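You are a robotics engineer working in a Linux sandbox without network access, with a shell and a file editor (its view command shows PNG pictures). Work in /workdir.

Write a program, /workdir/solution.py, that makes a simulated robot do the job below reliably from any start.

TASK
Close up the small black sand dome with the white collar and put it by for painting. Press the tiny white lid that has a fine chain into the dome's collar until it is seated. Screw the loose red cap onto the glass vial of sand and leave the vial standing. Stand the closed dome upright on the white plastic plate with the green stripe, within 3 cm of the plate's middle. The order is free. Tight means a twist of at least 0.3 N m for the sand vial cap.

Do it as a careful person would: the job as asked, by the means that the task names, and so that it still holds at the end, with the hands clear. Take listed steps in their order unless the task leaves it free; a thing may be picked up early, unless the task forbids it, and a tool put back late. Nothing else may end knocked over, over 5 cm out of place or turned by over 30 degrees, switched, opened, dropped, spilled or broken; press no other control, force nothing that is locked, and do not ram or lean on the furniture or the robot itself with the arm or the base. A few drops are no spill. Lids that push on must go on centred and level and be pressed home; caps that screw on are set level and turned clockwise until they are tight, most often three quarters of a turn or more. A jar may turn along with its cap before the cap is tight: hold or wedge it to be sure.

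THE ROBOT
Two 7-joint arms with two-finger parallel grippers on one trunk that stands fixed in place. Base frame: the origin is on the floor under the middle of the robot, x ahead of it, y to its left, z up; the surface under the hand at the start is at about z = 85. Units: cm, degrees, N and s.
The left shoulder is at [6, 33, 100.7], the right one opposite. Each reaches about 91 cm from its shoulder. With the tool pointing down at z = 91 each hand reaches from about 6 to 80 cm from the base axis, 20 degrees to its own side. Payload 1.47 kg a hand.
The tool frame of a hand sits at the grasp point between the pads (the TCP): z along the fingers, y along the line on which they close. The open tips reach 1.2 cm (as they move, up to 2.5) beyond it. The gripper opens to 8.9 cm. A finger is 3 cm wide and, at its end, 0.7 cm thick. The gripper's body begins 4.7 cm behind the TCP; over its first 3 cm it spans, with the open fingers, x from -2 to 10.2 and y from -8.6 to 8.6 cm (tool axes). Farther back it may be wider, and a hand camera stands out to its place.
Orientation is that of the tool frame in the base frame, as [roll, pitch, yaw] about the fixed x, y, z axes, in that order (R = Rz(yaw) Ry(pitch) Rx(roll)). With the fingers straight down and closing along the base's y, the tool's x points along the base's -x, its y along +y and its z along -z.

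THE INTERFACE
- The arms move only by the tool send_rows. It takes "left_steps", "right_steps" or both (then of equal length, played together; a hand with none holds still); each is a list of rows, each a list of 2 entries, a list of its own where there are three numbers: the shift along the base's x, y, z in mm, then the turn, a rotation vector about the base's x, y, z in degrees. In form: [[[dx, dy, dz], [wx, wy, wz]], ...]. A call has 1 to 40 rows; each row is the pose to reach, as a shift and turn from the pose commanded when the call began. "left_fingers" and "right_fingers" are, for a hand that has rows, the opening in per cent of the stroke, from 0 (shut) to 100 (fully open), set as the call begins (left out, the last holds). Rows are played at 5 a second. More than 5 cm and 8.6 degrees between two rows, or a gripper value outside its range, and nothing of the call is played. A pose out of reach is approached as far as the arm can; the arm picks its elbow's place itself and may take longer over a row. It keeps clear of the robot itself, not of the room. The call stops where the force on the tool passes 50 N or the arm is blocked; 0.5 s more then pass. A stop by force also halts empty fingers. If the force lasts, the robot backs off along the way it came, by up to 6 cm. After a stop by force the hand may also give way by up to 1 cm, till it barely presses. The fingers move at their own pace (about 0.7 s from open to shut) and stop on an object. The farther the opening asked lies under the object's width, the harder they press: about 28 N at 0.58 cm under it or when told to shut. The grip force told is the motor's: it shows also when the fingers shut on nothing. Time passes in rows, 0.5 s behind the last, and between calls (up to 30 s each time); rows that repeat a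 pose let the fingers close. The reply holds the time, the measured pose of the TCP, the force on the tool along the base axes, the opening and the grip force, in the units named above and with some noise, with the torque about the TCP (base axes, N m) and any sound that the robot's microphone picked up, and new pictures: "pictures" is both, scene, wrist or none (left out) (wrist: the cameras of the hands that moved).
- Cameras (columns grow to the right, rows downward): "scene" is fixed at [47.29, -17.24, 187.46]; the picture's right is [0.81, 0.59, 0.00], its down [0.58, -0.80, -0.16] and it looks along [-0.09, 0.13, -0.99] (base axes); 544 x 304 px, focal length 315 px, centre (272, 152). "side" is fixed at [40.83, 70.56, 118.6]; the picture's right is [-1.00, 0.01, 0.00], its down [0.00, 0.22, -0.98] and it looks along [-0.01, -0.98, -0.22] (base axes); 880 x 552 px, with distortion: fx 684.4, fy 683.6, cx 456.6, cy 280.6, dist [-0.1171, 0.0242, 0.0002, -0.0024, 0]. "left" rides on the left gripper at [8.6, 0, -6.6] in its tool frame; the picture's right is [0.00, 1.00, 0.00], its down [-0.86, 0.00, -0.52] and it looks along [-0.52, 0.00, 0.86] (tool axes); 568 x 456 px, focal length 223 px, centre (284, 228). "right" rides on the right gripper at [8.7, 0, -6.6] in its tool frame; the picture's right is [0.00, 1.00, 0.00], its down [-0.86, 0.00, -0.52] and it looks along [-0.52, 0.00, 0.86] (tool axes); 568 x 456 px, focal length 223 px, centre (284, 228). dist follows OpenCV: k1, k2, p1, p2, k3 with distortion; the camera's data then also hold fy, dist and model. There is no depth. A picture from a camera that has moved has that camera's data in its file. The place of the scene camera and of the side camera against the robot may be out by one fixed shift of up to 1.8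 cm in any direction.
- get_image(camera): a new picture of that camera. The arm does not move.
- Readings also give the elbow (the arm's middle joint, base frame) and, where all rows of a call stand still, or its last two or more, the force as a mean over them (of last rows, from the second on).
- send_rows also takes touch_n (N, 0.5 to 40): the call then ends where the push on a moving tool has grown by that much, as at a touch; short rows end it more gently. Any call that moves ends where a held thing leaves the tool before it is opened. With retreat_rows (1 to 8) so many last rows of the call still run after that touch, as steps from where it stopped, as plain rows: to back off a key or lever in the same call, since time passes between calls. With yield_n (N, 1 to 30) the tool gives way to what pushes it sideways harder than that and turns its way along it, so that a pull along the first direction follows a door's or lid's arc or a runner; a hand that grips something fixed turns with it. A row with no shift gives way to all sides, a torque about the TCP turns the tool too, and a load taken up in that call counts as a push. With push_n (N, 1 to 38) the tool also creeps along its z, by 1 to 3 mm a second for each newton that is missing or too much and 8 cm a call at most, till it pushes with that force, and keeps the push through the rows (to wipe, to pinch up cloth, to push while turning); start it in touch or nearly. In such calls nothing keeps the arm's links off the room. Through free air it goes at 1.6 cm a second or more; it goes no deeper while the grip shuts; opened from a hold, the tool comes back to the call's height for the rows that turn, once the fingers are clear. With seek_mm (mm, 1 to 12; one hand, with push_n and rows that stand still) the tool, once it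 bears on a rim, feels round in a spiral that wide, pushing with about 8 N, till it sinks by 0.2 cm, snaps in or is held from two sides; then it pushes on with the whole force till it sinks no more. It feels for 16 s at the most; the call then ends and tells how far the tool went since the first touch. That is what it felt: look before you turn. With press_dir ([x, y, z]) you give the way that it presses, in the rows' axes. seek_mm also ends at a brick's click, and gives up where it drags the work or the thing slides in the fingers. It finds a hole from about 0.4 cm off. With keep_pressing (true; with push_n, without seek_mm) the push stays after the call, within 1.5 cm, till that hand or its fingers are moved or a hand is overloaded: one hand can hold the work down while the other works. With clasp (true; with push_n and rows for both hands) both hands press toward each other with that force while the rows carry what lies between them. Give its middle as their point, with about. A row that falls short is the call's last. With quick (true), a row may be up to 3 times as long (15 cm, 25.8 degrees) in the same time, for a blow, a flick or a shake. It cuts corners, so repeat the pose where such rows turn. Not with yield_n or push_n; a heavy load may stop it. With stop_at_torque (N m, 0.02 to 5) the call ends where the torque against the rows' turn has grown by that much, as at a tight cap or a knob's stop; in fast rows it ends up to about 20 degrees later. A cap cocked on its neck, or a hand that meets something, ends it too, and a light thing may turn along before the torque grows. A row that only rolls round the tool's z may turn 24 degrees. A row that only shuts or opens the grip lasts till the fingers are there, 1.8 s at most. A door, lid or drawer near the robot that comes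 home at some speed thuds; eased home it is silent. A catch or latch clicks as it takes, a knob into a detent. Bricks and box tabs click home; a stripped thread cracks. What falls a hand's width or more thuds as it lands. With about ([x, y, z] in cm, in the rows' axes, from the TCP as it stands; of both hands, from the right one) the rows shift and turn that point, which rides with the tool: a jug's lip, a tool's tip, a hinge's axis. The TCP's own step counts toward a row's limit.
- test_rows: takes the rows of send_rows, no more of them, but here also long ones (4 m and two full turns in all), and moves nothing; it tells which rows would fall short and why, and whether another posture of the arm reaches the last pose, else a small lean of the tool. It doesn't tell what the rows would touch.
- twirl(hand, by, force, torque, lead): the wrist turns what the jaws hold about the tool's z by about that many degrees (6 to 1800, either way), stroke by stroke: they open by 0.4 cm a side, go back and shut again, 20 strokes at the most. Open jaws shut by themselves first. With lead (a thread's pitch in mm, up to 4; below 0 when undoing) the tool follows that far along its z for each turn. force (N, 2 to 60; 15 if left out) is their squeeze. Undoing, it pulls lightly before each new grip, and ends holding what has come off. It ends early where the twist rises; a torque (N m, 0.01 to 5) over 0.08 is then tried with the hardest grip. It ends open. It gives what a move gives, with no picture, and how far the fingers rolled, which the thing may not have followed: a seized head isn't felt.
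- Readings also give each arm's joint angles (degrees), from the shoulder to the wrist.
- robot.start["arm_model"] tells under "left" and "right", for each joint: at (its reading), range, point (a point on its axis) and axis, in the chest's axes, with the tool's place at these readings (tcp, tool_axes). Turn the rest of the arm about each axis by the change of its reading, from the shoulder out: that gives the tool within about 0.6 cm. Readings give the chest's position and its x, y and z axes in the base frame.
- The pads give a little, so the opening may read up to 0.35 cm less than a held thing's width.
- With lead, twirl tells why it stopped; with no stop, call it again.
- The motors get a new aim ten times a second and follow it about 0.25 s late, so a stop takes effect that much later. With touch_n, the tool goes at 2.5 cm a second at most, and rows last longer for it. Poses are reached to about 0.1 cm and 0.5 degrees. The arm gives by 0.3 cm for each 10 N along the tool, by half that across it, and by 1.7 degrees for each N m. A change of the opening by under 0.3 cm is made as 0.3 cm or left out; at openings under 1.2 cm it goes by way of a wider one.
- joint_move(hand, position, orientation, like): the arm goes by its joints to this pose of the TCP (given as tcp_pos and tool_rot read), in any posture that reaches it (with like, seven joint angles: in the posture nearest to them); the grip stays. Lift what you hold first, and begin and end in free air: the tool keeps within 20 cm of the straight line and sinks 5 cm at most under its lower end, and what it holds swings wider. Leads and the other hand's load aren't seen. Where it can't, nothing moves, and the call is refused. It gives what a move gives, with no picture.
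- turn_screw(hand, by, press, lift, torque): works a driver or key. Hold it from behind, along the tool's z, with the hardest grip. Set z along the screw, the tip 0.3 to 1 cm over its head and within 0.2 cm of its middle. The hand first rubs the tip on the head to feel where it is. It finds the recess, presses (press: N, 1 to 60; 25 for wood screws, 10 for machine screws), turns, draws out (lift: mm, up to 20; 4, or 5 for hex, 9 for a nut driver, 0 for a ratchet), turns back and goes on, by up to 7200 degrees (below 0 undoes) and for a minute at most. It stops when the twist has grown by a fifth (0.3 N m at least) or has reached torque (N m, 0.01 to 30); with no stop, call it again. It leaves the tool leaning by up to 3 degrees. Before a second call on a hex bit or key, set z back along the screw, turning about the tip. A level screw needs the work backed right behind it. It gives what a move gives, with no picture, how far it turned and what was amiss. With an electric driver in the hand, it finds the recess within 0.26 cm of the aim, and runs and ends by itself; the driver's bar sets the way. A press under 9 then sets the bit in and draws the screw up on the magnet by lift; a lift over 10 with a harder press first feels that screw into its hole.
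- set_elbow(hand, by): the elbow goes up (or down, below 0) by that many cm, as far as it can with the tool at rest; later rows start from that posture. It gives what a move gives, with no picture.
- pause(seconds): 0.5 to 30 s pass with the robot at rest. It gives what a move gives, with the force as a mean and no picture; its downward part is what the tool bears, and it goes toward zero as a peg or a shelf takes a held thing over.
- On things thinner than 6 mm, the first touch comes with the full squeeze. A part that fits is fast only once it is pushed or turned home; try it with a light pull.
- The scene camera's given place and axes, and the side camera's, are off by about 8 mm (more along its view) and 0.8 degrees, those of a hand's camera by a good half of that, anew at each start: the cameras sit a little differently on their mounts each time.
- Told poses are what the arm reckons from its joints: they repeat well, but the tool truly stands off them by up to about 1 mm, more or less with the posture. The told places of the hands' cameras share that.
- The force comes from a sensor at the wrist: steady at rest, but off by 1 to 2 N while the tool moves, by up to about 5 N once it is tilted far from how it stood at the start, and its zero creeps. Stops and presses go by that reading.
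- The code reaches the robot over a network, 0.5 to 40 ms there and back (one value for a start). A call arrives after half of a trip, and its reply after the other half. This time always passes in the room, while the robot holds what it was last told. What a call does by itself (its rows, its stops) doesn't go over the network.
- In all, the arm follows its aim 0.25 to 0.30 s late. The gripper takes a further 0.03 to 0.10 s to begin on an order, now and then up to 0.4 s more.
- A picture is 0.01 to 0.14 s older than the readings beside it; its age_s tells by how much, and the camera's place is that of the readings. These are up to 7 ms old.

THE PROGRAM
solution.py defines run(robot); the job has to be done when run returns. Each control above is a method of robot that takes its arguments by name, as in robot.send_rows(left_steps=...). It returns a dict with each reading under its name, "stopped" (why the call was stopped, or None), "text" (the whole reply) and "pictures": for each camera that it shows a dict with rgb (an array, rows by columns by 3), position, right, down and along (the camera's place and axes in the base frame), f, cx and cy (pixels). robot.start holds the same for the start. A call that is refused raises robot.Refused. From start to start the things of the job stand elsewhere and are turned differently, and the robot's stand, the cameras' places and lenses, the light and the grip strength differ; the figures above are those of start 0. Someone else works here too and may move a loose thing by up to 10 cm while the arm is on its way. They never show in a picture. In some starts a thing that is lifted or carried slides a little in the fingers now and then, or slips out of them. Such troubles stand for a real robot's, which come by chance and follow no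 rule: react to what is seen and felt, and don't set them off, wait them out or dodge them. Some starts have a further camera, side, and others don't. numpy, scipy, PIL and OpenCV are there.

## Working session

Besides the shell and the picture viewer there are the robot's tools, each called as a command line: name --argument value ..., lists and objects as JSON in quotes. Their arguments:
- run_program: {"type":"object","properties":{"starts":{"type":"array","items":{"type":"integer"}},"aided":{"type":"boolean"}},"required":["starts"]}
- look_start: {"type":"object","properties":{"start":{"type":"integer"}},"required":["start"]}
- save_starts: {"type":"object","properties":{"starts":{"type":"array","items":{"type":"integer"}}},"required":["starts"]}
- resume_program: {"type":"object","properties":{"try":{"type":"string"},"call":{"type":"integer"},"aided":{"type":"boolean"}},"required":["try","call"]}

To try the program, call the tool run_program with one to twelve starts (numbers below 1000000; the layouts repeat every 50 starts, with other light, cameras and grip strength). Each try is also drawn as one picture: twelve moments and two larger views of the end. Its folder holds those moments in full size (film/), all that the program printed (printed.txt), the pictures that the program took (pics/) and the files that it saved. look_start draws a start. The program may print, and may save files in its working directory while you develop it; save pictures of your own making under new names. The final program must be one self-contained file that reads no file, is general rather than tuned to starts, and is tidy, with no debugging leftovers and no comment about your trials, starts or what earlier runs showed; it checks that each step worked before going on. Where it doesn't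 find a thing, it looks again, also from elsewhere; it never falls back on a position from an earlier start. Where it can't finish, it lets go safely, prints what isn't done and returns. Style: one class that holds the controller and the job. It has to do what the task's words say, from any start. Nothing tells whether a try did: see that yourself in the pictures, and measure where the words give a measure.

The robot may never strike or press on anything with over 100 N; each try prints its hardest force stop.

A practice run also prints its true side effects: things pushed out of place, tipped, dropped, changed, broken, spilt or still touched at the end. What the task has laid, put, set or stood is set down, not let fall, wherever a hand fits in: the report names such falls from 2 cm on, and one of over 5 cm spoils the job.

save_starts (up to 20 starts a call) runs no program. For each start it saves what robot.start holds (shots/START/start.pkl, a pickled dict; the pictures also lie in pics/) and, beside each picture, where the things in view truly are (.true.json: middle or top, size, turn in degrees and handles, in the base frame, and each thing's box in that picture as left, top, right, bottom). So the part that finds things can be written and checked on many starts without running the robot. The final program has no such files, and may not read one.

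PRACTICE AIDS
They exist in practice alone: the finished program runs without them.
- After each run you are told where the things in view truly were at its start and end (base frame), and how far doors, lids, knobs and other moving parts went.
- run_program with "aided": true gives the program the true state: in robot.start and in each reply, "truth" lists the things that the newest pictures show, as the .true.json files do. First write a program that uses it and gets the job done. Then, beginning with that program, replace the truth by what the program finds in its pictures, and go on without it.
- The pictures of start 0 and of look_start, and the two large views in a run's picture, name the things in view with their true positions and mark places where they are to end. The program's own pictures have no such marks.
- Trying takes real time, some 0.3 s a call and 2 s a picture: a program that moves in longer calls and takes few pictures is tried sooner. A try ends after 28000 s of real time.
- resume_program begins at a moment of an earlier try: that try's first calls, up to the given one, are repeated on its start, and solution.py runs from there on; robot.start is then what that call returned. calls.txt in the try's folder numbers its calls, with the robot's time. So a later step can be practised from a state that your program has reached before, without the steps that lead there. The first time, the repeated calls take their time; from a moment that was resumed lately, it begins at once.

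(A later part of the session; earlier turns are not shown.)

View /tmp/a.png

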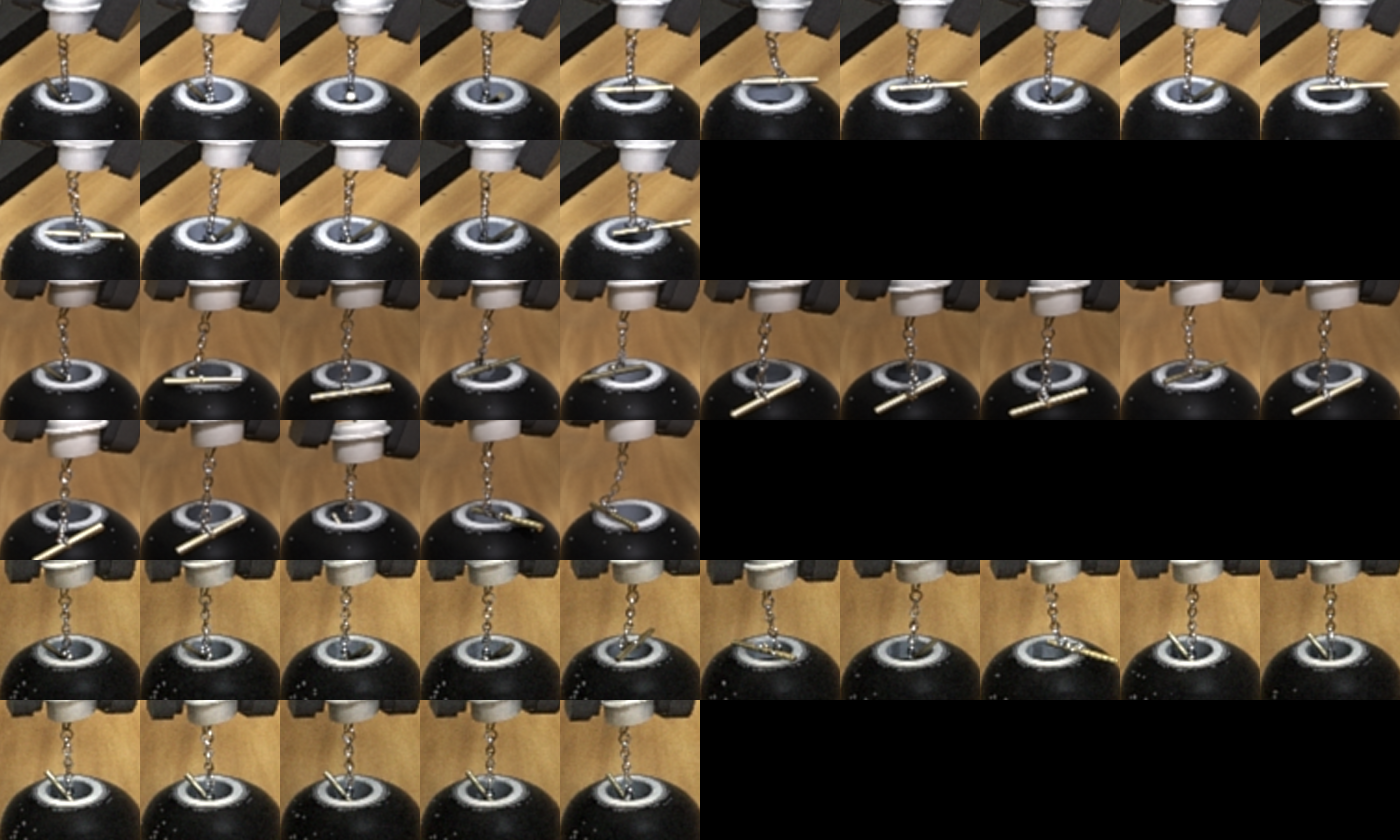

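```bash
cd /workdir; ls; ls src dev; wc -l src/*.py; cat src/0_head.py src/1_arms.py
```

```text
__pycache__
dev
lst.py
pics
runs
shots
solution.py
src
start0
dev:
ba.py
base.py
e1.py
e10.py
e11.py
e12.py
e13.py
e14.py
e15.py
e16.py
e17.py
e18.py
e19.py
e2.py
e20.py
e21.py
e22.py
e3.py
e4.py
e5.py
e6.py
e7.py
e8.py
e9.py
ed.py
geo.py
hm.py
kin.py
lay.py
lib.py
mk.sh
off.py
t.py
view.py
wrap.py
x11.npy

src:
0_head.py
1_arms.py
2_eyes.py
3_relief.py
3b_room.py
4_find.py
5_fit.py
6_locate.py
7_lid.py
   90 src/0_head.py
   95 src/1_arms.py
  108 src/2_eyes.py
   51 src/3_relief.py
   77 src/3b_room.py
   75 src/4_find.py
   52 src/5_fit.py
   88 src/6_locate.py
   94 src/7_lid.py
  730 total
"""Close the sand dome, cap the sand vial and stand the dome on the plate."""
import itertools
from types import SimpleNamespace

import cv2
import numpy as np
from scipy import ndimage
from scipy.optimize import least_squares
from scipy.spatial.transform import Rotation

UP = np.array([0.0, 0.0, 1.0])
SIDE = {"left": 1, "right": -1}
OTHER = {"left": "right", "right": "left"}
STROKE = 8.89
CELL, RISE = 0.2, 0.4
AREA = (np.array([20.0, -54.0]), np.array([90.0, 58.0]))
# Where the left hand looks over the bench from, as x, y, yaw and lean; the right hand mirrors it.
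SURVEY = [(46, 24, 10, 0), (62, 26, 70, -25), (60, 10, 30, 10), (52, 16, 150, -10), (44, 2, 100, -25)]

# Turned shapes as (height along the axis, radius), in cm.
LID = np.array([(-0.6, 0.55), (-0.07, 0.64), (0.14, 0.64), (0.33, 0.48)])
COLLAR = np.array([(0.0, 0.95)])
CAP = np.array([(-0.55, 1.45), (0.5, 1.45)])
VIAL = np.array([(0.1, 1.38), (5.0, 1.38), (6.6, 1.15)])
LID_YAW = 280
PLATE = np.array([12.0, 8.4])
# Each thing's shape, its stuff and the ways it may rest, as the height of the shape's origin and the tilt.
LIES = {"dome": (COLLAR, "white", [(4.35, 0)]), "vial": (VIAL, None, [(0, 0)]),
        "cap": (CAP, "red", [(0.55, 0), (1.45, 90)]), "lid": (LID, "white", [(-0.55, 76), (-0.3, 0)])}
NEAR_MERIT = {"dome": 0.5, "vial": 0.4, "cap": 0.4, "lid": 0.4, "plate": 0.4}
# The radius and the height that each thing takes up as it stands.
BULK = {"dome": (2.3, 4.9), "vial": (1.5, 7.0), "cap": (1.5, 1.2), "lid": (0.9, 1.5)}


def unit(v):
    return np.asarray(v, float) / np.linalg.norm(v, axis=-1, keepdims=True)


def heading(yaw, tilt=90.0):
    """The direction with this bearing, so many degrees off the vertical."""
    yaw, tilt = np.radians(np.broadcast_arrays(yaw, tilt))
    return np.stack([np.cos(yaw) * np.sin(tilt), np.sin(yaw) * np.sin(tilt), np.cos(tilt)], axis=-1)


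def attitude(angles):
    """Tool axes for (yaw, lean, roll). At zero the fingers point down, with the camera toward the robot."""
    yaw, lean, roll = angles
    return Rotation.from_euler("ZYX", [yaw, -lean, roll], degrees=True).as_matrix() * [-1, 1, -1]


def tip_reach(gap):
    """How far the finger tips stand beyond the TCP."""
    return np.sqrt(5.5 ** 2 - ((gap - 1.8) / 2) ** 2) - 3


def gripper_boxes(gap):
    """The gripper as boxes (x, y and z ranges) in the tool frame."""
    inner, tip = gap / 2, tip_reach(gap)
    finger = [(-1.5, 1.5, inner, inner + 0.7, tip - 3.8, tip),
              (-0.8, 0.8, inner + 0.7, inner + 1.35, tip - 4.5, tip - 1),
              (-1.4, 1.4, inner + 0.3, inner + 1.8, tip - 6.5, tip - 3.8)]
    finger += [(-0.7, 0.7, inner + 1.5 + 0.9 * k, inner + 2.4 + 0.9 * k, tip - 6.3 - 0.5 * k, tip - 4.9 - 0.5 * k)
               for k in range(4)]
    mirrored = [(x0, x1, -y1, -y0, z0, z1) for x0, x1, y0, y1, z0, z1 in finger]
    body = [(-2.3, 2.3, -5.1, 5.1, -8, -4.6), (-3.7, 3.7, -5, 5, -17, -8),
            (-5.6, -3.3, -1.7, 1.7, -12, -8.3), (7.4, 11, -1.3, 1.3, -10, -5.8), (-4.8, 4.8, -4.8, 4.8, -29, -17)]
    return np.array(finger + mirrored + body).reshape(-1, 3, 2)


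class Job:
    class Setback(Exception):
        """A step did not go as planned."""

    def __init__(self, robot):
        self.robot, self.state = robot, robot.start
        self.random = np.random.default_rng(0)
        self.aim = {hand: (None, np.zeros(3)) for hand in SIDE}
        self.mount = {hand: np.zeros(6) for hand in SIDE}
        self.matches = {hand: [] for hand in SIDE}
        self.overview = {hand: [] for hand in SIDE}
        self.load = {hand: None for hand in SIDE}
        self.table = 85.0
        self.relief = np.zeros(self.cell(AREA[1]), np.float32)
        self.drift = {hand: np.zeros(3) for hand in SIDE}
        self.places, self.misses = {}, []
        self.threaded = False
        self.map_room()
        for hand in SIDE:
            self.aim_here(hand)

    # ---- the arms ----

    def pose(self, hand):
        return (np.array(self.state[hand + "_tcp_pos"], float),
                Rotation.from_euler("xyz", self.state[hand + "_tool_rot"], degrees=True).as_matrix())

    def gap(self, hand):
        return self.state[hand + "_finger_gap"]

    def aim_here(self, hand):
        place, axes = self.pose(hand)
        angles = Rotation.from_matrix(axes * [-1, 1, -1]).as_euler("ZYX", degrees=True) * [1, -1, 1]
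        angles[0] += 360 * np.round((self.aim[hand][1][0] - angles[0]) / 360)
        self.aim[hand] = place, angles

    @staticmethod
    def line(start, goal, step=4.0, turn=8.0):
        """Poses (place and angles in one) that lead straight from start to goal."""
        count = int(max(np.linalg.norm(goal[:3] - start[:3]) / step, np.linalg.norm(goal[3:] - start[3:]) / turn)) + 1
        return np.linspace(start, goal, count + 1)[1:]

    def follow(self, hand, way, gap=None, hold=1, **options):
        """Go along poses. Returns whether a touch or twist that was asked for ended the move."""
        way = np.vstack([way] + [way[-1]] * hold)
        if gap is not None:
            options[hand + "_fingers"] = float(np.clip(100 * gap / STROKE, 0, 100))
        most = 20 if np.ptp(way[:, 3:], axis=0).sum() > 150 else 40
        for part in np.split(way, range(most, len(way), most)):
            base, back = self.aim[hand][0], attitude(self.aim[hand][1]).T
            rows = [[(10 * (pose[:3] - base)).tolist(),
                     Rotation.from_matrix(attitude(pose[3:]) @ back).as_rotvec(degrees=True).tolist()] for pose in part]
            self.state = self.robot.send_rows(**{hand + "_steps": rows}, **options)
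            self.aim[hand] = part[-1, :3], part[-1, 3:]
            stopped = self.state["stopped"]
            if stopped:
                self.aim_here(hand)
                if "left the tool" in stopped or not options.keys() & {"touch_n", "stop_at_torque"}:
                    raise self.Setback(stopped)
                return True
        place, axes = self.pose(hand)
        twist = Rotation.from_matrix(axes @ attitude(way[-1, 3:]).T).magnitude()
        if np.linalg.norm(place - way[-1, :3]) > 1.2 or twist > 0.1:
            self.aim_here(hand)
            raise self.Setback(f"the {hand} hand fell short")
        return False

    def move(self, hand, place=None, angles=None, step=4.0, turn=8.0, **options):
        start = np.concatenate(self.aim[hand])
        goal = np.concatenate([start[:3] if place is None else place, start[3:] if angles is None else angles])
        return self.follow(hand, self.line(start, goal, step, turn), **options)

    def shift(self, hand, by, **options):
        return self.move(hand, self.aim[hand][0] + by, **options)

    def fingers(self, hand, gap):
        self.move(hand, gap=gap, hold=4)

    def holds(self, hand, width):
        return self.state[hand + "_finger_force"] > 4 and abs(self.gap(hand) - width) < 0.2 + 0.08 * width

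    @staticmethod
    def spare_reach(hand, place, angles):
        along = attitude(angles)[:, 2]
        span = place - 24.7 * along - [6, 33 * SIDE[hand], 100.7]
        return 62.5 - np.hypot(np.linalg.norm(np.cross(span, along)) - 7.6, span @ along)

    def reaches(self, hand, place, angles):
        return self.spare_reach(hand, place, angles) > 0 and 20 <= angles[0] * SIDE[hand] <= 290

    @staticmethod
    def inward(hand, place):
        """The bearing from a place to the arm's shoulder, counted as for the left arm."""
        return np.degrees(np.arctan2(33 - SIDE[hand] * place[1], 6 - place[0])) % 360

    def straighten(self, hand):
        """Bring the elbow back over the line from the shoulder to the hand, so that no joint nears its end."""
        if abs(self.state[hand + "_joint angles"][2]) < 25:
            return
        place, angles = self.aim[hand]
        inward = self.inward(hand, place)
        like = [180 - inward, 10, 0, 100, 0, 90, np.clip(SIDE[hand] * angles[0] - inward, -170, 170)]
        try:
            self.state = self.robot.joint_move(
                hand=hand, position=place.tolist(), like=[float(angle) for angle in like],
                orientation=Rotation.from_matrix(attitude(angles)).as_euler("xyz", degrees=True).tolist())
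        except self.robot.Refused:
            pass

    def park(self, hand):
        place = np.array([32, 40 * SIDE[hand], self.table + 28])
        if np.linalg.norm(self.aim[hand][0] - place) > 1:
            self.travel(hand, place, np.array([90.0 * SIDE[hand], 0, 0]))
            self.straighten(hand)
```

```bash
cd /workdir; cat src/2_eyes.py src/3_relief.py src/3b_room.py
```

```text
    # ---- pictures and the cameras' mounts ----

    def look(self, hand):
        return self.take_in(hand, self.robot.get_image(camera=hand)["pictures"][hand])

    def take_in(self, hand, picture):
        u, _, v = np.linalg.svd(np.column_stack([picture["right"], picture["down"], picture["along"]]))
        view = SimpleNamespace(
            hand=hand, rgb=np.asarray(picture["rgb"], np.float32), told=(np.array(picture["position"], float), u @ v),
            lens=np.array([[picture["f"], 0, picture["cx"] - 0.5], [0, picture["f"], picture["cy"] - 0.5], [0, 0, 1]]),
            tool=self.pose(hand), gap=self.gap(hand))
        view.log = np.log(view.rgb + 12)
        view.grey = view.log.mean(2)
        view.free = self.free_pixels(view)
        return view

    def free_pixels(self, view, margin=4):
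        """Where the gripper does not hide the scene."""
        mask = np.ones(view.grey.shape, np.uint8)
        place, axes = view.tool
        for box in gripper_boxes(view.gap)[:14]:
            corners = np.array(list(itertools.product(*box))) @ axes.T + place
            cv2.fillConvexPoly(mask, cv2.convexHull(self.project(view, corners).round().astype(np.int32)), 0)
        mask[int(len(mask) * 0.86):] = 0
        return cv2.erode(mask, None, iterations=margin if self.mount[view.hand].any() else 20)

    def camera(self, view, mount=None):
        """The camera's place and axes, corrected for how it sits on its mount."""
        mount = self.mount[view.hand] if mount is None else mount
        place, axes = view.told
        return place + axes @ mount[:3], axes @ Rotation.from_rotvec(mount[3:6]).as_matrix()

    def project(self, view, points):
        place, axes = self.camera(view)
        seen = (np.asarray(points) - place) @ (view.lens @ axes.T).T
        return seen[..., :2] / np.maximum(seen[..., 2:], 0.5)

    def plane(self, view, z):
        """The homography from (x, y) on the level plane at z to the view's pixels."""
        place, axes = self.camera(view)
        return view.lens @ axes.T @ np.column_stack([[1, 0, 0], [0, 1, 0], z * UP - place])

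    def flatten(self, view, image, z, grid, outside=0, how=cv2.INTER_LINEAR):
        """An image of the view, drawn onto a grid (corner, cell, shape) on the level plane at z."""
        (x, y), cell, shape = grid
        onto = self.plane(view, z) @ [[0, cell, x], [cell, 0, y], [0, 0, 1]]
        flat = cv2.warpPerspective(image, onto, shape[::-1], flags=how | cv2.WARP_INVERSE_MAP, borderValue=[outside] * 4)
        flat[np.add.outer(onto[2, 1] * np.arange(shape[0]), onto[2, 0] * np.arange(shape[1])) + onto[2, 2] < 1] = outside
        return flat

    @staticmethod
    def grain(grey, size=2.0):
        """The fine texture of an image, with its contrast evened out."""
        fine = grey - cv2.GaussianBlur(grey, (0, 0), size)
        return fine / np.sqrt(cv2.GaussianBlur(fine * fine, (0, 0), size * 1.5) + 0.004 ** 2)

    def match_table(self, one, two, coarse):
        """Rays, in each camera's axes, to the same patches of the table top."""
        places = [self.camera(view)[0] for view in (one, two)]
        cell = coarse * (max(places[0][2], places[1][2]) - self.table) / one.lens[0, 0]
        size = int(520 / coarse)
        corner = (places[0] + places[1])[:2] / 2 - cell * size / 2
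        grid, flats, shared = (corner, cell, (size, size)), [], 1
        for view, place in zip((one, two), places):
            blur = 0.8 * cell * view.lens[0, 0] / (place[2] - self.table)
            flat = self.flatten(view, cv2.GaussianBlur(view.grey, (0, 0), blur), self.table, grid)
            flats.append(np.uint8(np.clip(128 + 45 * self.grain(flat, 3.0), 0, 255)))
            shared = shared & self.flatten(view, view.free, self.table, grid)
        spots = np.argwhere(cv2.erode(shared, np.ones((25, 25), np.uint8))[::10, ::10])[:, ::-1].astype(np.float32) * 10
        if len(spots) < 10:
            return None
        ahead = cv2.calcOpticalFlowPyrLK(*flats, spots, None, winSize=(25, 25), maxLevel=1)[0]
        back, _, error = cv2.calcOpticalFlowPyrLK(*flats[::-1], ahead, None, winSize=(25, 25), maxLevel=1)
        good = (np.linalg.norm(back - spots, axis=1) < 0.3) & (error[:, 0] < 32)
        rays = []
        for view, found in ((one, spots), (two, ahead)):
            place, axes = self.camera(view)
            points = np.column_stack([corner + found[good, ::-1] * cell, np.full(good.sum(), self.table)])
            rays.append((points - place) @ axes)
        return one, two, *rays, cell

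    def calibrate(self, views, rounds=(1,)):
        """Fit one hand's camera mount and the table's height so that the views agree on the table top."""
        hand, settled = views[0].hand, 10 * any(self.matches.values())

        def misses(values):
            found = [values[:6] / [3, 3, 3, 0.03, 0.03, 0.03], [(values[6] - self.table) * settled]]
            for one, two, rays1, rays2, cell in matches:
                spots = []
                for view, rays in ((one, rays1), (two, rays2)):
                    place, axes = self.camera(view, values)
                    rays = rays @ axes.T
                    spots.append(place + rays * ((values[6] - place[2]) / rays[:, 2:]))
                found.append((spots[0] - spots[1])[:, :2].ravel() / cell)
            return np.concatenate(found)

        for coarse in rounds:
            matches = [self.match_table(one, two, coarse) for one, two in itertools.combinations(views, 2)]
            matches = self.matches[hand] + [match for match in matches if match]
            values = np.append(self.mount[hand], self.table)
            for scale in (1, 0.25):
                values = least_squares(misses, values, loss="cauchy", f_scale=scale,
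                                       x_scale=[1, 1, 1, 0.03, 0.03, 0.03, 1]).x
            self.mount[hand], self.table = values[:6], self.table if settled else values[6]
        self.matches[hand] = matches
        for view in views:
            view.free = self.free_pixels(view)

    # ---- the relief of the table ----

    def sweep(self, views):
        """Give each view the height of what its pixels show, by trying level planes against the other views."""
        rows, columns = views[0].grey.shape
        marks = []
        for view in views:
            soft = cv2.GaussianBlur(view.log, (0, 0), 0.7)
            grey = soft.mean(2)
            marks.append(np.dstack([0.5 * self.grain(grey), 2 * (grey - np.median(grey[view.free > 0])),
                                    4 * (soft[..., 0] - soft[..., 2]), 9 * (1 - view.free)]).astype(np.float32))
        for view, own in zip(views, marks):
            room = self.camera(view)[0][2] - self.table
            levels = self.table + room * (1 - 1 / np.append(np.arange(0.995, 1.09, 0.005), 1.09 * 1.012 ** np.arange(75)))
            best, view.heights = np.full((2, rows, columns), 1.3, np.float32)
            view.heights[:] = np.nan
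            for z in levels:
                first, second = np.full((2, rows, columns), 3, np.float32)
                back = np.linalg.inv(self.plane(view, z))
                for other, theirs in zip(views, marks):
                    if other is not view:
                        moved = cv2.warpPerspective(theirs, self.plane(other, z) @ back, (columns, rows),
                                                    flags=cv2.INTER_LINEAR | cv2.WARP_INVERSE_MAP, borderValue=[9] * 4)
                        cost = cv2.blur(np.minimum(cv2.transform(cv2.absdiff(moved, own), np.ones((1, 4))), 2), (7, 7))
                        first, second = np.minimum(first, cost), np.minimum(second, np.maximum(first, cost))
                cost = (first + second) / 2 + 0.04 * (z > self.table + 1.8)
                better = (cost < best) & (view.free > 0)
                best[better], view.heights[better] = cost[better], z
            view.heights = cv2.medianBlur(np.nan_to_num(view.heights), 5)
            view.heights[view.heights == 0] = np.nan

    def fuse(self, views, low, high):
        """Redraw the relief between two corners from swept views, wherever enough of them see it."""
        first, last = (np.clip(self.cell(corner), 0, self.relief.shape) for corner in (low, high))
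        window = np.s_[first[0]:last[0], first[1]:last[1]]
        grid = (AREA[0] + first * CELL, CELL, tuple(last - first))
        relief, sure = np.zeros(grid[2], np.float32), np.zeros(grid[2], bool)
        for height in np.arange(0, 19, 0.15):
            z = self.table + height
            below = z - np.array([self.flatten(view, view.heights, z, grid, np.nan, cv2.INTER_NEAREST) for view in views])
            slack = 0.2 + 0.03 * height
            hits, free = (abs(below) < slack).sum(0), (below > slack).sum(0)
            solid = (hits >= 2) & (hits > 2 * free) & ((free == 0) | (height < 6) | (hits >= 4))
            relief[solid] = height - np.where(abs(below) < slack, below, 0).sum(0)[solid] / hits[solid]
            sure |= solid
        self.relief[window][sure] = relief[sure]

    @staticmethod
    def cell(point):
        return np.round((np.asarray(point)[..., :2] - AREA[0]) / CELL).astype(int)

    def map_room(self, without=None, floor=0.0):
        """Work out, level by level, how far each cell is from whatever stands there, but for one thing."""
        relief = cv2.morphologyEx(self.relief, cv2.MORPH_OPEN, np.ones((2, 2), np.uint8))
        relief = cv2.morphologyEx(relief, cv2.MORPH_CLOSE, np.ones((5, 5), np.uint8))
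        spots = AREA[0] + np.stack(np.indices(relief.shape), axis=-1) * CELL
        for name, (radius, height) in BULK.items():
            if name in self.places:
                away = np.linalg.norm(spots - self.places[name][:2], axis=2)
                relief[away < radius + 0.6] = 0
                relief[away < radius] = 0 if name == without else height
        self.room = []
        for height in np.arange(0, 22, RISE):
            solid = np.uint8(relief > max(height - RISE, floor + 0.4))
            self.room.append(np.minimum(cv2.distanceTransform(1 - solid, cv2.DIST_L2, 5), 50)
                             - cv2.distanceTransform(solid, cv2.DIST_L2, 3).clip(0, 50))
        self.room = np.array(self.room) * np.float32(CELL)

    @staticmethod
    def skin(boxes):
        """Points over the faces of boxes."""
        points = []
        for box in boxes:
            pitch = 0.35 if np.ptp(box, axis=1).prod() < 25 else 0.9
            block = np.stack(np.meshgrid(*[np.linspace(*span, int(np.ptp(span) / pitch) + 2) for span in box]), axis=-1)
            face = np.ones(block.shape[:3], bool)
            face[1:-1, 1:-1, 1:-1] = False
            points.append(block[face])
        return np.vstack(points)

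    def leeway(self, points):
        """How far each point is, sideways, from the nearest obstacle."""
        index = np.column_stack([(points[:, 2] - self.table) / RISE, (points[:, :2] - AREA[0]) / CELL])
        return ndimage.map_coordinates(self.room, index.T, order=1, mode="nearest")

    def clearance(self, skin, place, angles):
        return self.leeway(skin @ attitude(angles).T + place).min()

    def choose(self, hand, gap, options, way=UP):
        """Of grasps (place, angles, cost) that are come at from this way, the best in reach, with its whole cost."""
        skin, rated = self.skin(gripper_boxes(gap)), []
        for place, angles, cost in options:
            if self.reaches(hand, place, angles):
                axes = attitude(angles)
                back = -unit(axes[:, 2] * [1, 1, 0]) if way is None else way
                leeway = np.min([self.leeway(skin @ axes.T + place + back * far) for far in (0, 1, 2.5, 5)], axis=0)
                cost += (np.clip(0.6 - leeway, 0, 1.2) ** 2).sum()
                cost += 12 * sum(np.linalg.norm(place - at) < 2 and abs(angles - how).max() < 4 for at, how in self.misses)
                rated.append((place, angles, cost))
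        return min(rated, key=lambda option: option[2], default=(None, None, np.inf))

    def route(self, hand, start, goal, z, step):
        """Poses up to z, across and down. The tool swings round only while it hangs down, and stays in reach."""
        ends = [np.concatenate([end[:2], [max(end[2], z)], end[3:]]) for end in (start, goal)]
        swing = [np.concatenate([part * ends[1][:3] + (1 - part) * ends[0][:3], end[3:4], np.clip(end[4:], -20, 20)])
                 for part, end in ((0.3, start), (0.7, goal)) if abs(goal[3] - start[3]) > 40]
        corners = [start, ends[0], *swing, ends[1], goal]
        way = np.vstack([self.line(*pair, step) for pair in itertools.pairwise(corners)])
        for pose in way[:-1]:
            pose[:3] += heading(SIDE[hand] * self.inward(hand, pose)) * max(0, -self.spare_reach(hand, pose[:3], pose[3:]))
        return way

    def travel(self, hand, place, angles, gap=None, step=3.5):
        """Go to a pose through free air, no higher than the things on the way demand."""
        skin = self.skin(gripper_boxes(max(self.gap(hand), gap or 0)))
        if self.load[hand] is not None:
            skin = np.vstack([skin, self.load[hand]])
        start, goal = np.concatenate(self.aim[hand]), np.concatenate([place, angles])
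        for z in np.arange(min(start[2], goal[2], self.table + 28), self.table + 29):
            way = self.route(hand, start, goal, z, step)
            level = [pose for pose in self.route(hand, start, goal, z, 1.5) if pose[2] > z - 0.01]
            room = [self.clearance(skin, pose[:3] - UP, pose[3:]) for pose in level]
            if min(room) > min(1.5, room[0] - 0.1, room[-1] - 0.1) > 0:
                break
        self.follow(hand, way, gap)
        if abs(self.state[hand + "_joint angles"][2]) > 40:
            self.state = self.robot.set_elbow(hand=hand, by=25)
```

```bash
cd /workdir; cat src/4_find.py src/5_fit.py src/6_locate.py
```

```text
    # ---- finding the things ----

    def likeness(self, view, stuff):
        """How much each pixel looks like this stuff, from 0 to 1."""
        def ramp(values, no, yes):
            return np.clip((values - no) / (yes - no), 0, 1)

        red, green, blue = cv2.split(view.log)
        wood = (view.free > 0) & (red - blue > 0.3)
        warm, light = red - blue - np.median((red - blue)[wood]) + 0.58, view.grey - np.median(view.grey[wood])
        if stuff == "black":
            return ramp(light, -0.5, -1.3)
        if stuff == "red":
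            return ramp(red - green, 0.3, 0.65)
        if stuff == "green":
            return ramp(green - red, 0.0, 0.08) * ramp(green - blue, 0.08, 0.2)
        white = ramp(abs(warm), 0.5, 0.15) * ramp(light, -0.7, -0.1)
        if stuff == "white":
            return white
        if stuff == "small white":
            height = np.nan_to_num(view.heights) - np.float32(self.table)
            return white * ramp(height, 0.7, 1.1) * ramp(height, 2.6, 2.1)
        around = [cv2.medianBlur(np.uint8(np.clip(image * 80 + 128, 0, 255)), 71) / np.float32(80) - 1.6
                  for image in (light, warm)]
        return (ramp(np.maximum((around[0] - light) / 0.3, (around[1] - warm) / 0.15), 0.15, 1)
                * ramp(light, -1.3, -0.9) * ramp(warm, 0.1, 0.25) * ramp(red - green, 0.45, 0.3))

    def section(self, views, stuff, height):
        """How much the views agree that this stuff fills each cell at this height."""
        grid = (AREA[0], CELL, self.relief.shape)
        seen = np.sort([self.flatten(view, np.where(view.free, self.likeness(view, stuff), np.float32(np.nan)),
                                     self.table + height, grid, np.nan) for view in views], axis=0)
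        count = (~np.isnan(seen)).sum(0)
        lower = np.arange(len(views))[:, None, None] < (count + 1) // 2
        return np.where(count >= 2, np.where(lower, seen, 0).sum(0) / np.maximum((count + 1) // 2, 1), 0).astype(np.float32)

    @staticmethod
    def band(image, inner, outer):
        """The mean over a ring round each cell."""
        reach = np.arange(-int(outer / CELL), int(outer / CELL) + 1) * CELL
        radius = np.hypot(*np.meshgrid(reach, reach))
        ring = np.float32((radius >= inner) & (radius <= outer))
        return cv2.filter2D(image, -1, ring / ring.sum())

    @staticmethod
    def oblong(image):
        """How much the image stands out, round each cell, in the shape of the plate."""
        spots = (np.stack(np.indices((85, 85)), axis=-1) - 42) * CELL
        found = []
        for angle in range(0, 180, 6):
            beyond = (abs(spots @ heading([angle, angle + 90])[:, :2].T) - PLATE / 2).max(2)
            inside, outside = np.float32(beyond < 0), np.float32((beyond > 0) & (beyond < 1))
            found.append(cv2.filter2D(image, -1, inside / inside.sum() - outside / outside.sum()))
        return np.max(found, axis=0)

    def spot(self, views, name):
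        """Places where the thing may be, with their merit, the best first."""
        def blob(stuff, height, inner, outer):
            cut = self.section(views, stuff, height)
            return self.band(cut, 0, inner) - self.band(cut, outer, outer * 1.4)

        if name == "dome":
            merit = np.minimum(blob("black", 2.0, 2.0, 2.9) * 1.5, self.band(self.section(views, "white", 4.4), 0.6, 0.9) * 1.5)
        elif name == "cap":
            merit = blob("red", 0.8, 1.2, 1.9)
        elif name == "vial":
            merit = (blob("sand", 1.0, 1.3, 2.0) + blob("sand", 3.0, 1.3, 2.0) + blob("sand", 5.0, 1.3, 2.0)) / 3
        elif name == "plate":
            stripe = self.section(views, "green", 0.4)
            merit = np.minimum(self.oblong(np.maximum(self.section(views, "white", 0.4), stripe)), 20 * self.band(stripe, 0, 4))
        else:
            merit = np.maximum(blob("small white", 1.0, 0.5, 1.1), blob("small white", 1.4, 0.5, 1.1))
        peaks = np.argwhere((merit == ndimage.maximum_filter(merit, 15)) & (merit > 0.15))
        return sorted(((merit[tuple(peak)], AREA[0] + peak * CELL) for peak in peaks), key=lambda found: -found[0])

    # ---- fitting shapes to the pictures ----

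    @staticmethod
    def sample(image, pixels):
        pixels = np.float32(pixels).reshape(len(pixels), -1, 2)
        return cv2.remap(image, pixels[..., 0], pixels[..., 1], cv2.INTER_LINEAR)

    def outline(self, view, shape, centres, axes):
        """For each pose of a turned shape: its middle in the view, points round its outline and their normals."""
        one = unit(np.cross(axes, [0.31, 0.23, 0.11]))
        turn = heading(np.arange(0, 360, 15))[:, :2]
        rim = np.einsum("tk,knd->ntd", turn, np.array([one, np.cross(axes, one)]))
        rims = np.concatenate([(centres + axes * height)[:, None] + rim * radius for height, radius in shape], axis=1)
        pixels = self.project(view, rims)
        middle = pixels.mean(1, keepdims=True)
        ways = heading(np.arange(0, 360, 7.5))[:, :2]
        reach = ((pixels - middle) @ ways.T).max(1)[:, None] / np.maximum(ways @ ways.T, 1e-3)
        return middle, middle + reach.min(2)[..., None] * ways, ways[reach.argmin(2)]

    def judge(self, views, shape, stuff):
        """A function that tells, for each view, how well poses (x, y, z, bearing, tilt) fit the edges in it."""
        images = []
        for view in views:
            red, _, blue = cv2.split(view.log)
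            colour = view.log[..., 0] - view.log[..., 1] if stuff == "red" else red - blue
            like = np.ones_like(red) if stuff is None else self.likeness(view, stuff)
            images.append(cv2.GaussianBlur(np.dstack([view.grey, 1.5 * colour, like, np.float32(view.free)]), (0, 0), 0.6))

        def merits(poses):
            found = []
            for view, image in zip(views, images):
                middle, rim, normals = self.outline(view, shape, poses[:, :3], heading(poses[:, 3], poses[:, 4]))
                near, far, inside = (self.sample(image, pixels) for pixels in
                                     (rim - 0.8 * normals, rim + 0.8 * normals, rim - 2.0 * normals))
                edge = np.sqrt(np.linalg.norm(near[..., :2] - far[..., :2], axis=2) + 0.02) - 0.15
                found.append((edge * inside[..., 2] * far[..., 3] - 0.15 * (1 - inside[..., 2])).mean(1))
            return np.array(found)

        return merits

    def climb(self, merits, guess, spread, leash=0):
        """The best pose near a guess, by random search, with its merit. The leash is the cost of straying."""
        kept, merit = np.empty((0, len(guess))), np.empty(0)
        for k in range(22):
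            seeds = kept[self.random.integers(len(kept), size=80)] if k else np.tile(guess, (240, 1))
            tries = seeds + self.random.normal(size=seeds.shape) * spread * 0.84 ** k
            kept = np.vstack([kept, tries])
            merit = np.append(merit, merits(tries).mean(0) - ((tries - guess) ** 2 * leash).sum(1))
            best = np.argsort(-merit)[:12]
            kept, merit = kept[best], merit[best]
        return kept.mean(0), merit[0]

    # ---- locating ----

    def survey(self, hand):
        """Look over one half of the bench from above."""
        self.park(OTHER[hand])
        views = []
        for x, y, yaw, lean in SURVEY:
            place = np.array([x, y * SIDE[hand], self.table + 24])
            self.travel(hand, place, np.array([yaw * SIDE[hand], lean, 0.0]), STROKE)
            views.append(self.look(hand))
        if not self.matches[hand]:
            self.calibrate(views, rounds=(4, 2, 1))
        self.sweep(views)
        self.overview[hand] = views
        self.fuse(self.overview["left"] + self.overview["right"], *AREA)
        self.map_room()

    def scan(self, hand, spot, height, yaws, gap=STROKE):
        """Pictures from above a spot, from several sides."""
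        skin, views = self.skin(gripper_boxes(gap)), []
        yaws = SIDE[hand] * np.array(yaws, float)
        for yaw in yaws[::1 if abs(yaws[0] - self.aim[hand][1][0]) < abs(yaws[-1] - self.aim[hand][1][0]) else -1]:
            place, angles = np.append(spot[:2], self.table + height) + 3 * heading(yaw), np.array([yaw, 0, 0])
            while not self.reaches(hand, place, angles):
                place = place + heading(SIDE[hand] * self.inward(hand, place))
            while place[2] < self.table + 24 and self.clearance(skin, place - UP, angles) < 1:
                place = place + UP
            self.travel(hand, place, angles, gap)
            views.append(self.look(hand))
        return views

    def fit(self, views, name, spot):
        """The pose (x, y, z, bearing, tilt) of a thing that the views show near a spot, with its merit."""
        shape, stuff, lies = LIES[name]
        merits, found = self.judge(views, shape, stuff), []
        row, column = self.cell(spot)
        base = self.table + (np.median(self.relief[row - 1:row + 2, column - 1:column + 2]) if name == "lid" else 0)
        for height, tilt in lies:
            for bearing in range(0, 360, 90) if tilt else [0]:
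                guess = np.array([*spot[:2], base + height, bearing, tilt])
                found.append(self.climb(merits, guess, np.array([0.22, 0.22, 0.1, 30 * (tilt > 0), 0]), [0, 0, 0.25, 0, 0]))
        return max(found, key=lambda fitted: fitted[1])

    def inspect(self, hand, name, spot):
        """Look for a thing closely round a spot. Returns its pose, or None."""
        for _ in range(3):
            views = self.scan(hand, spot, 12, (40, 105, 170, 235) if name == "lid" else (50, 130, 210))
            self.calibrate(views)
            if name == "lid":
                self.sweep(views)
                self.fuse(views, spot[:2] - 12, spot[:2] + 12)
            near = [place for merit, place in self.spot(views, name)
                    if merit > NEAR_MERIT[name] and np.linalg.norm(place - spot[:2]) < 13]
            if not near:
                return None
            centred, spot = np.linalg.norm(near[0] - spot[:2]) < 3, near[0]
            if centred:
                return np.append(spot, self.table + 0.4) if name == "plate" else self.fit(views, name, spot)[0]
        return None

    def candidates(self, name):
        """Spots to look for a thing at: where it was last, then what the surveys suggest, old and new."""
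        if name in self.places:
            yield self.places[name]
        for fresh in (False, True):
            for hand in SIDE if fresh else ():
                self.survey(hand)
            for _, spot in self.spot(self.overview["left"] + self.overview["right"], name)[:3]:
                yield spot

    def locate(self, hand, name):
        for spot in self.candidates(name):
            self.park(OTHER[hand])
            pose = self.inspect(hand, name, spot)
            if pose is not None:
                self.places[name] = pose
                self.map_room()
                return pose
        raise self.Setback(f"the {name} is not to be found")

    def take_stock(self):
        for hand in SIDE:
            self.survey(hand)
        for name in ("dome", "vial", "cap", "plate"):
            for _, spot in self.spot(self.overview["left"] + self.overview["right"], name)[:1]:
                self.places[name] = spot
        self.map_room()
```

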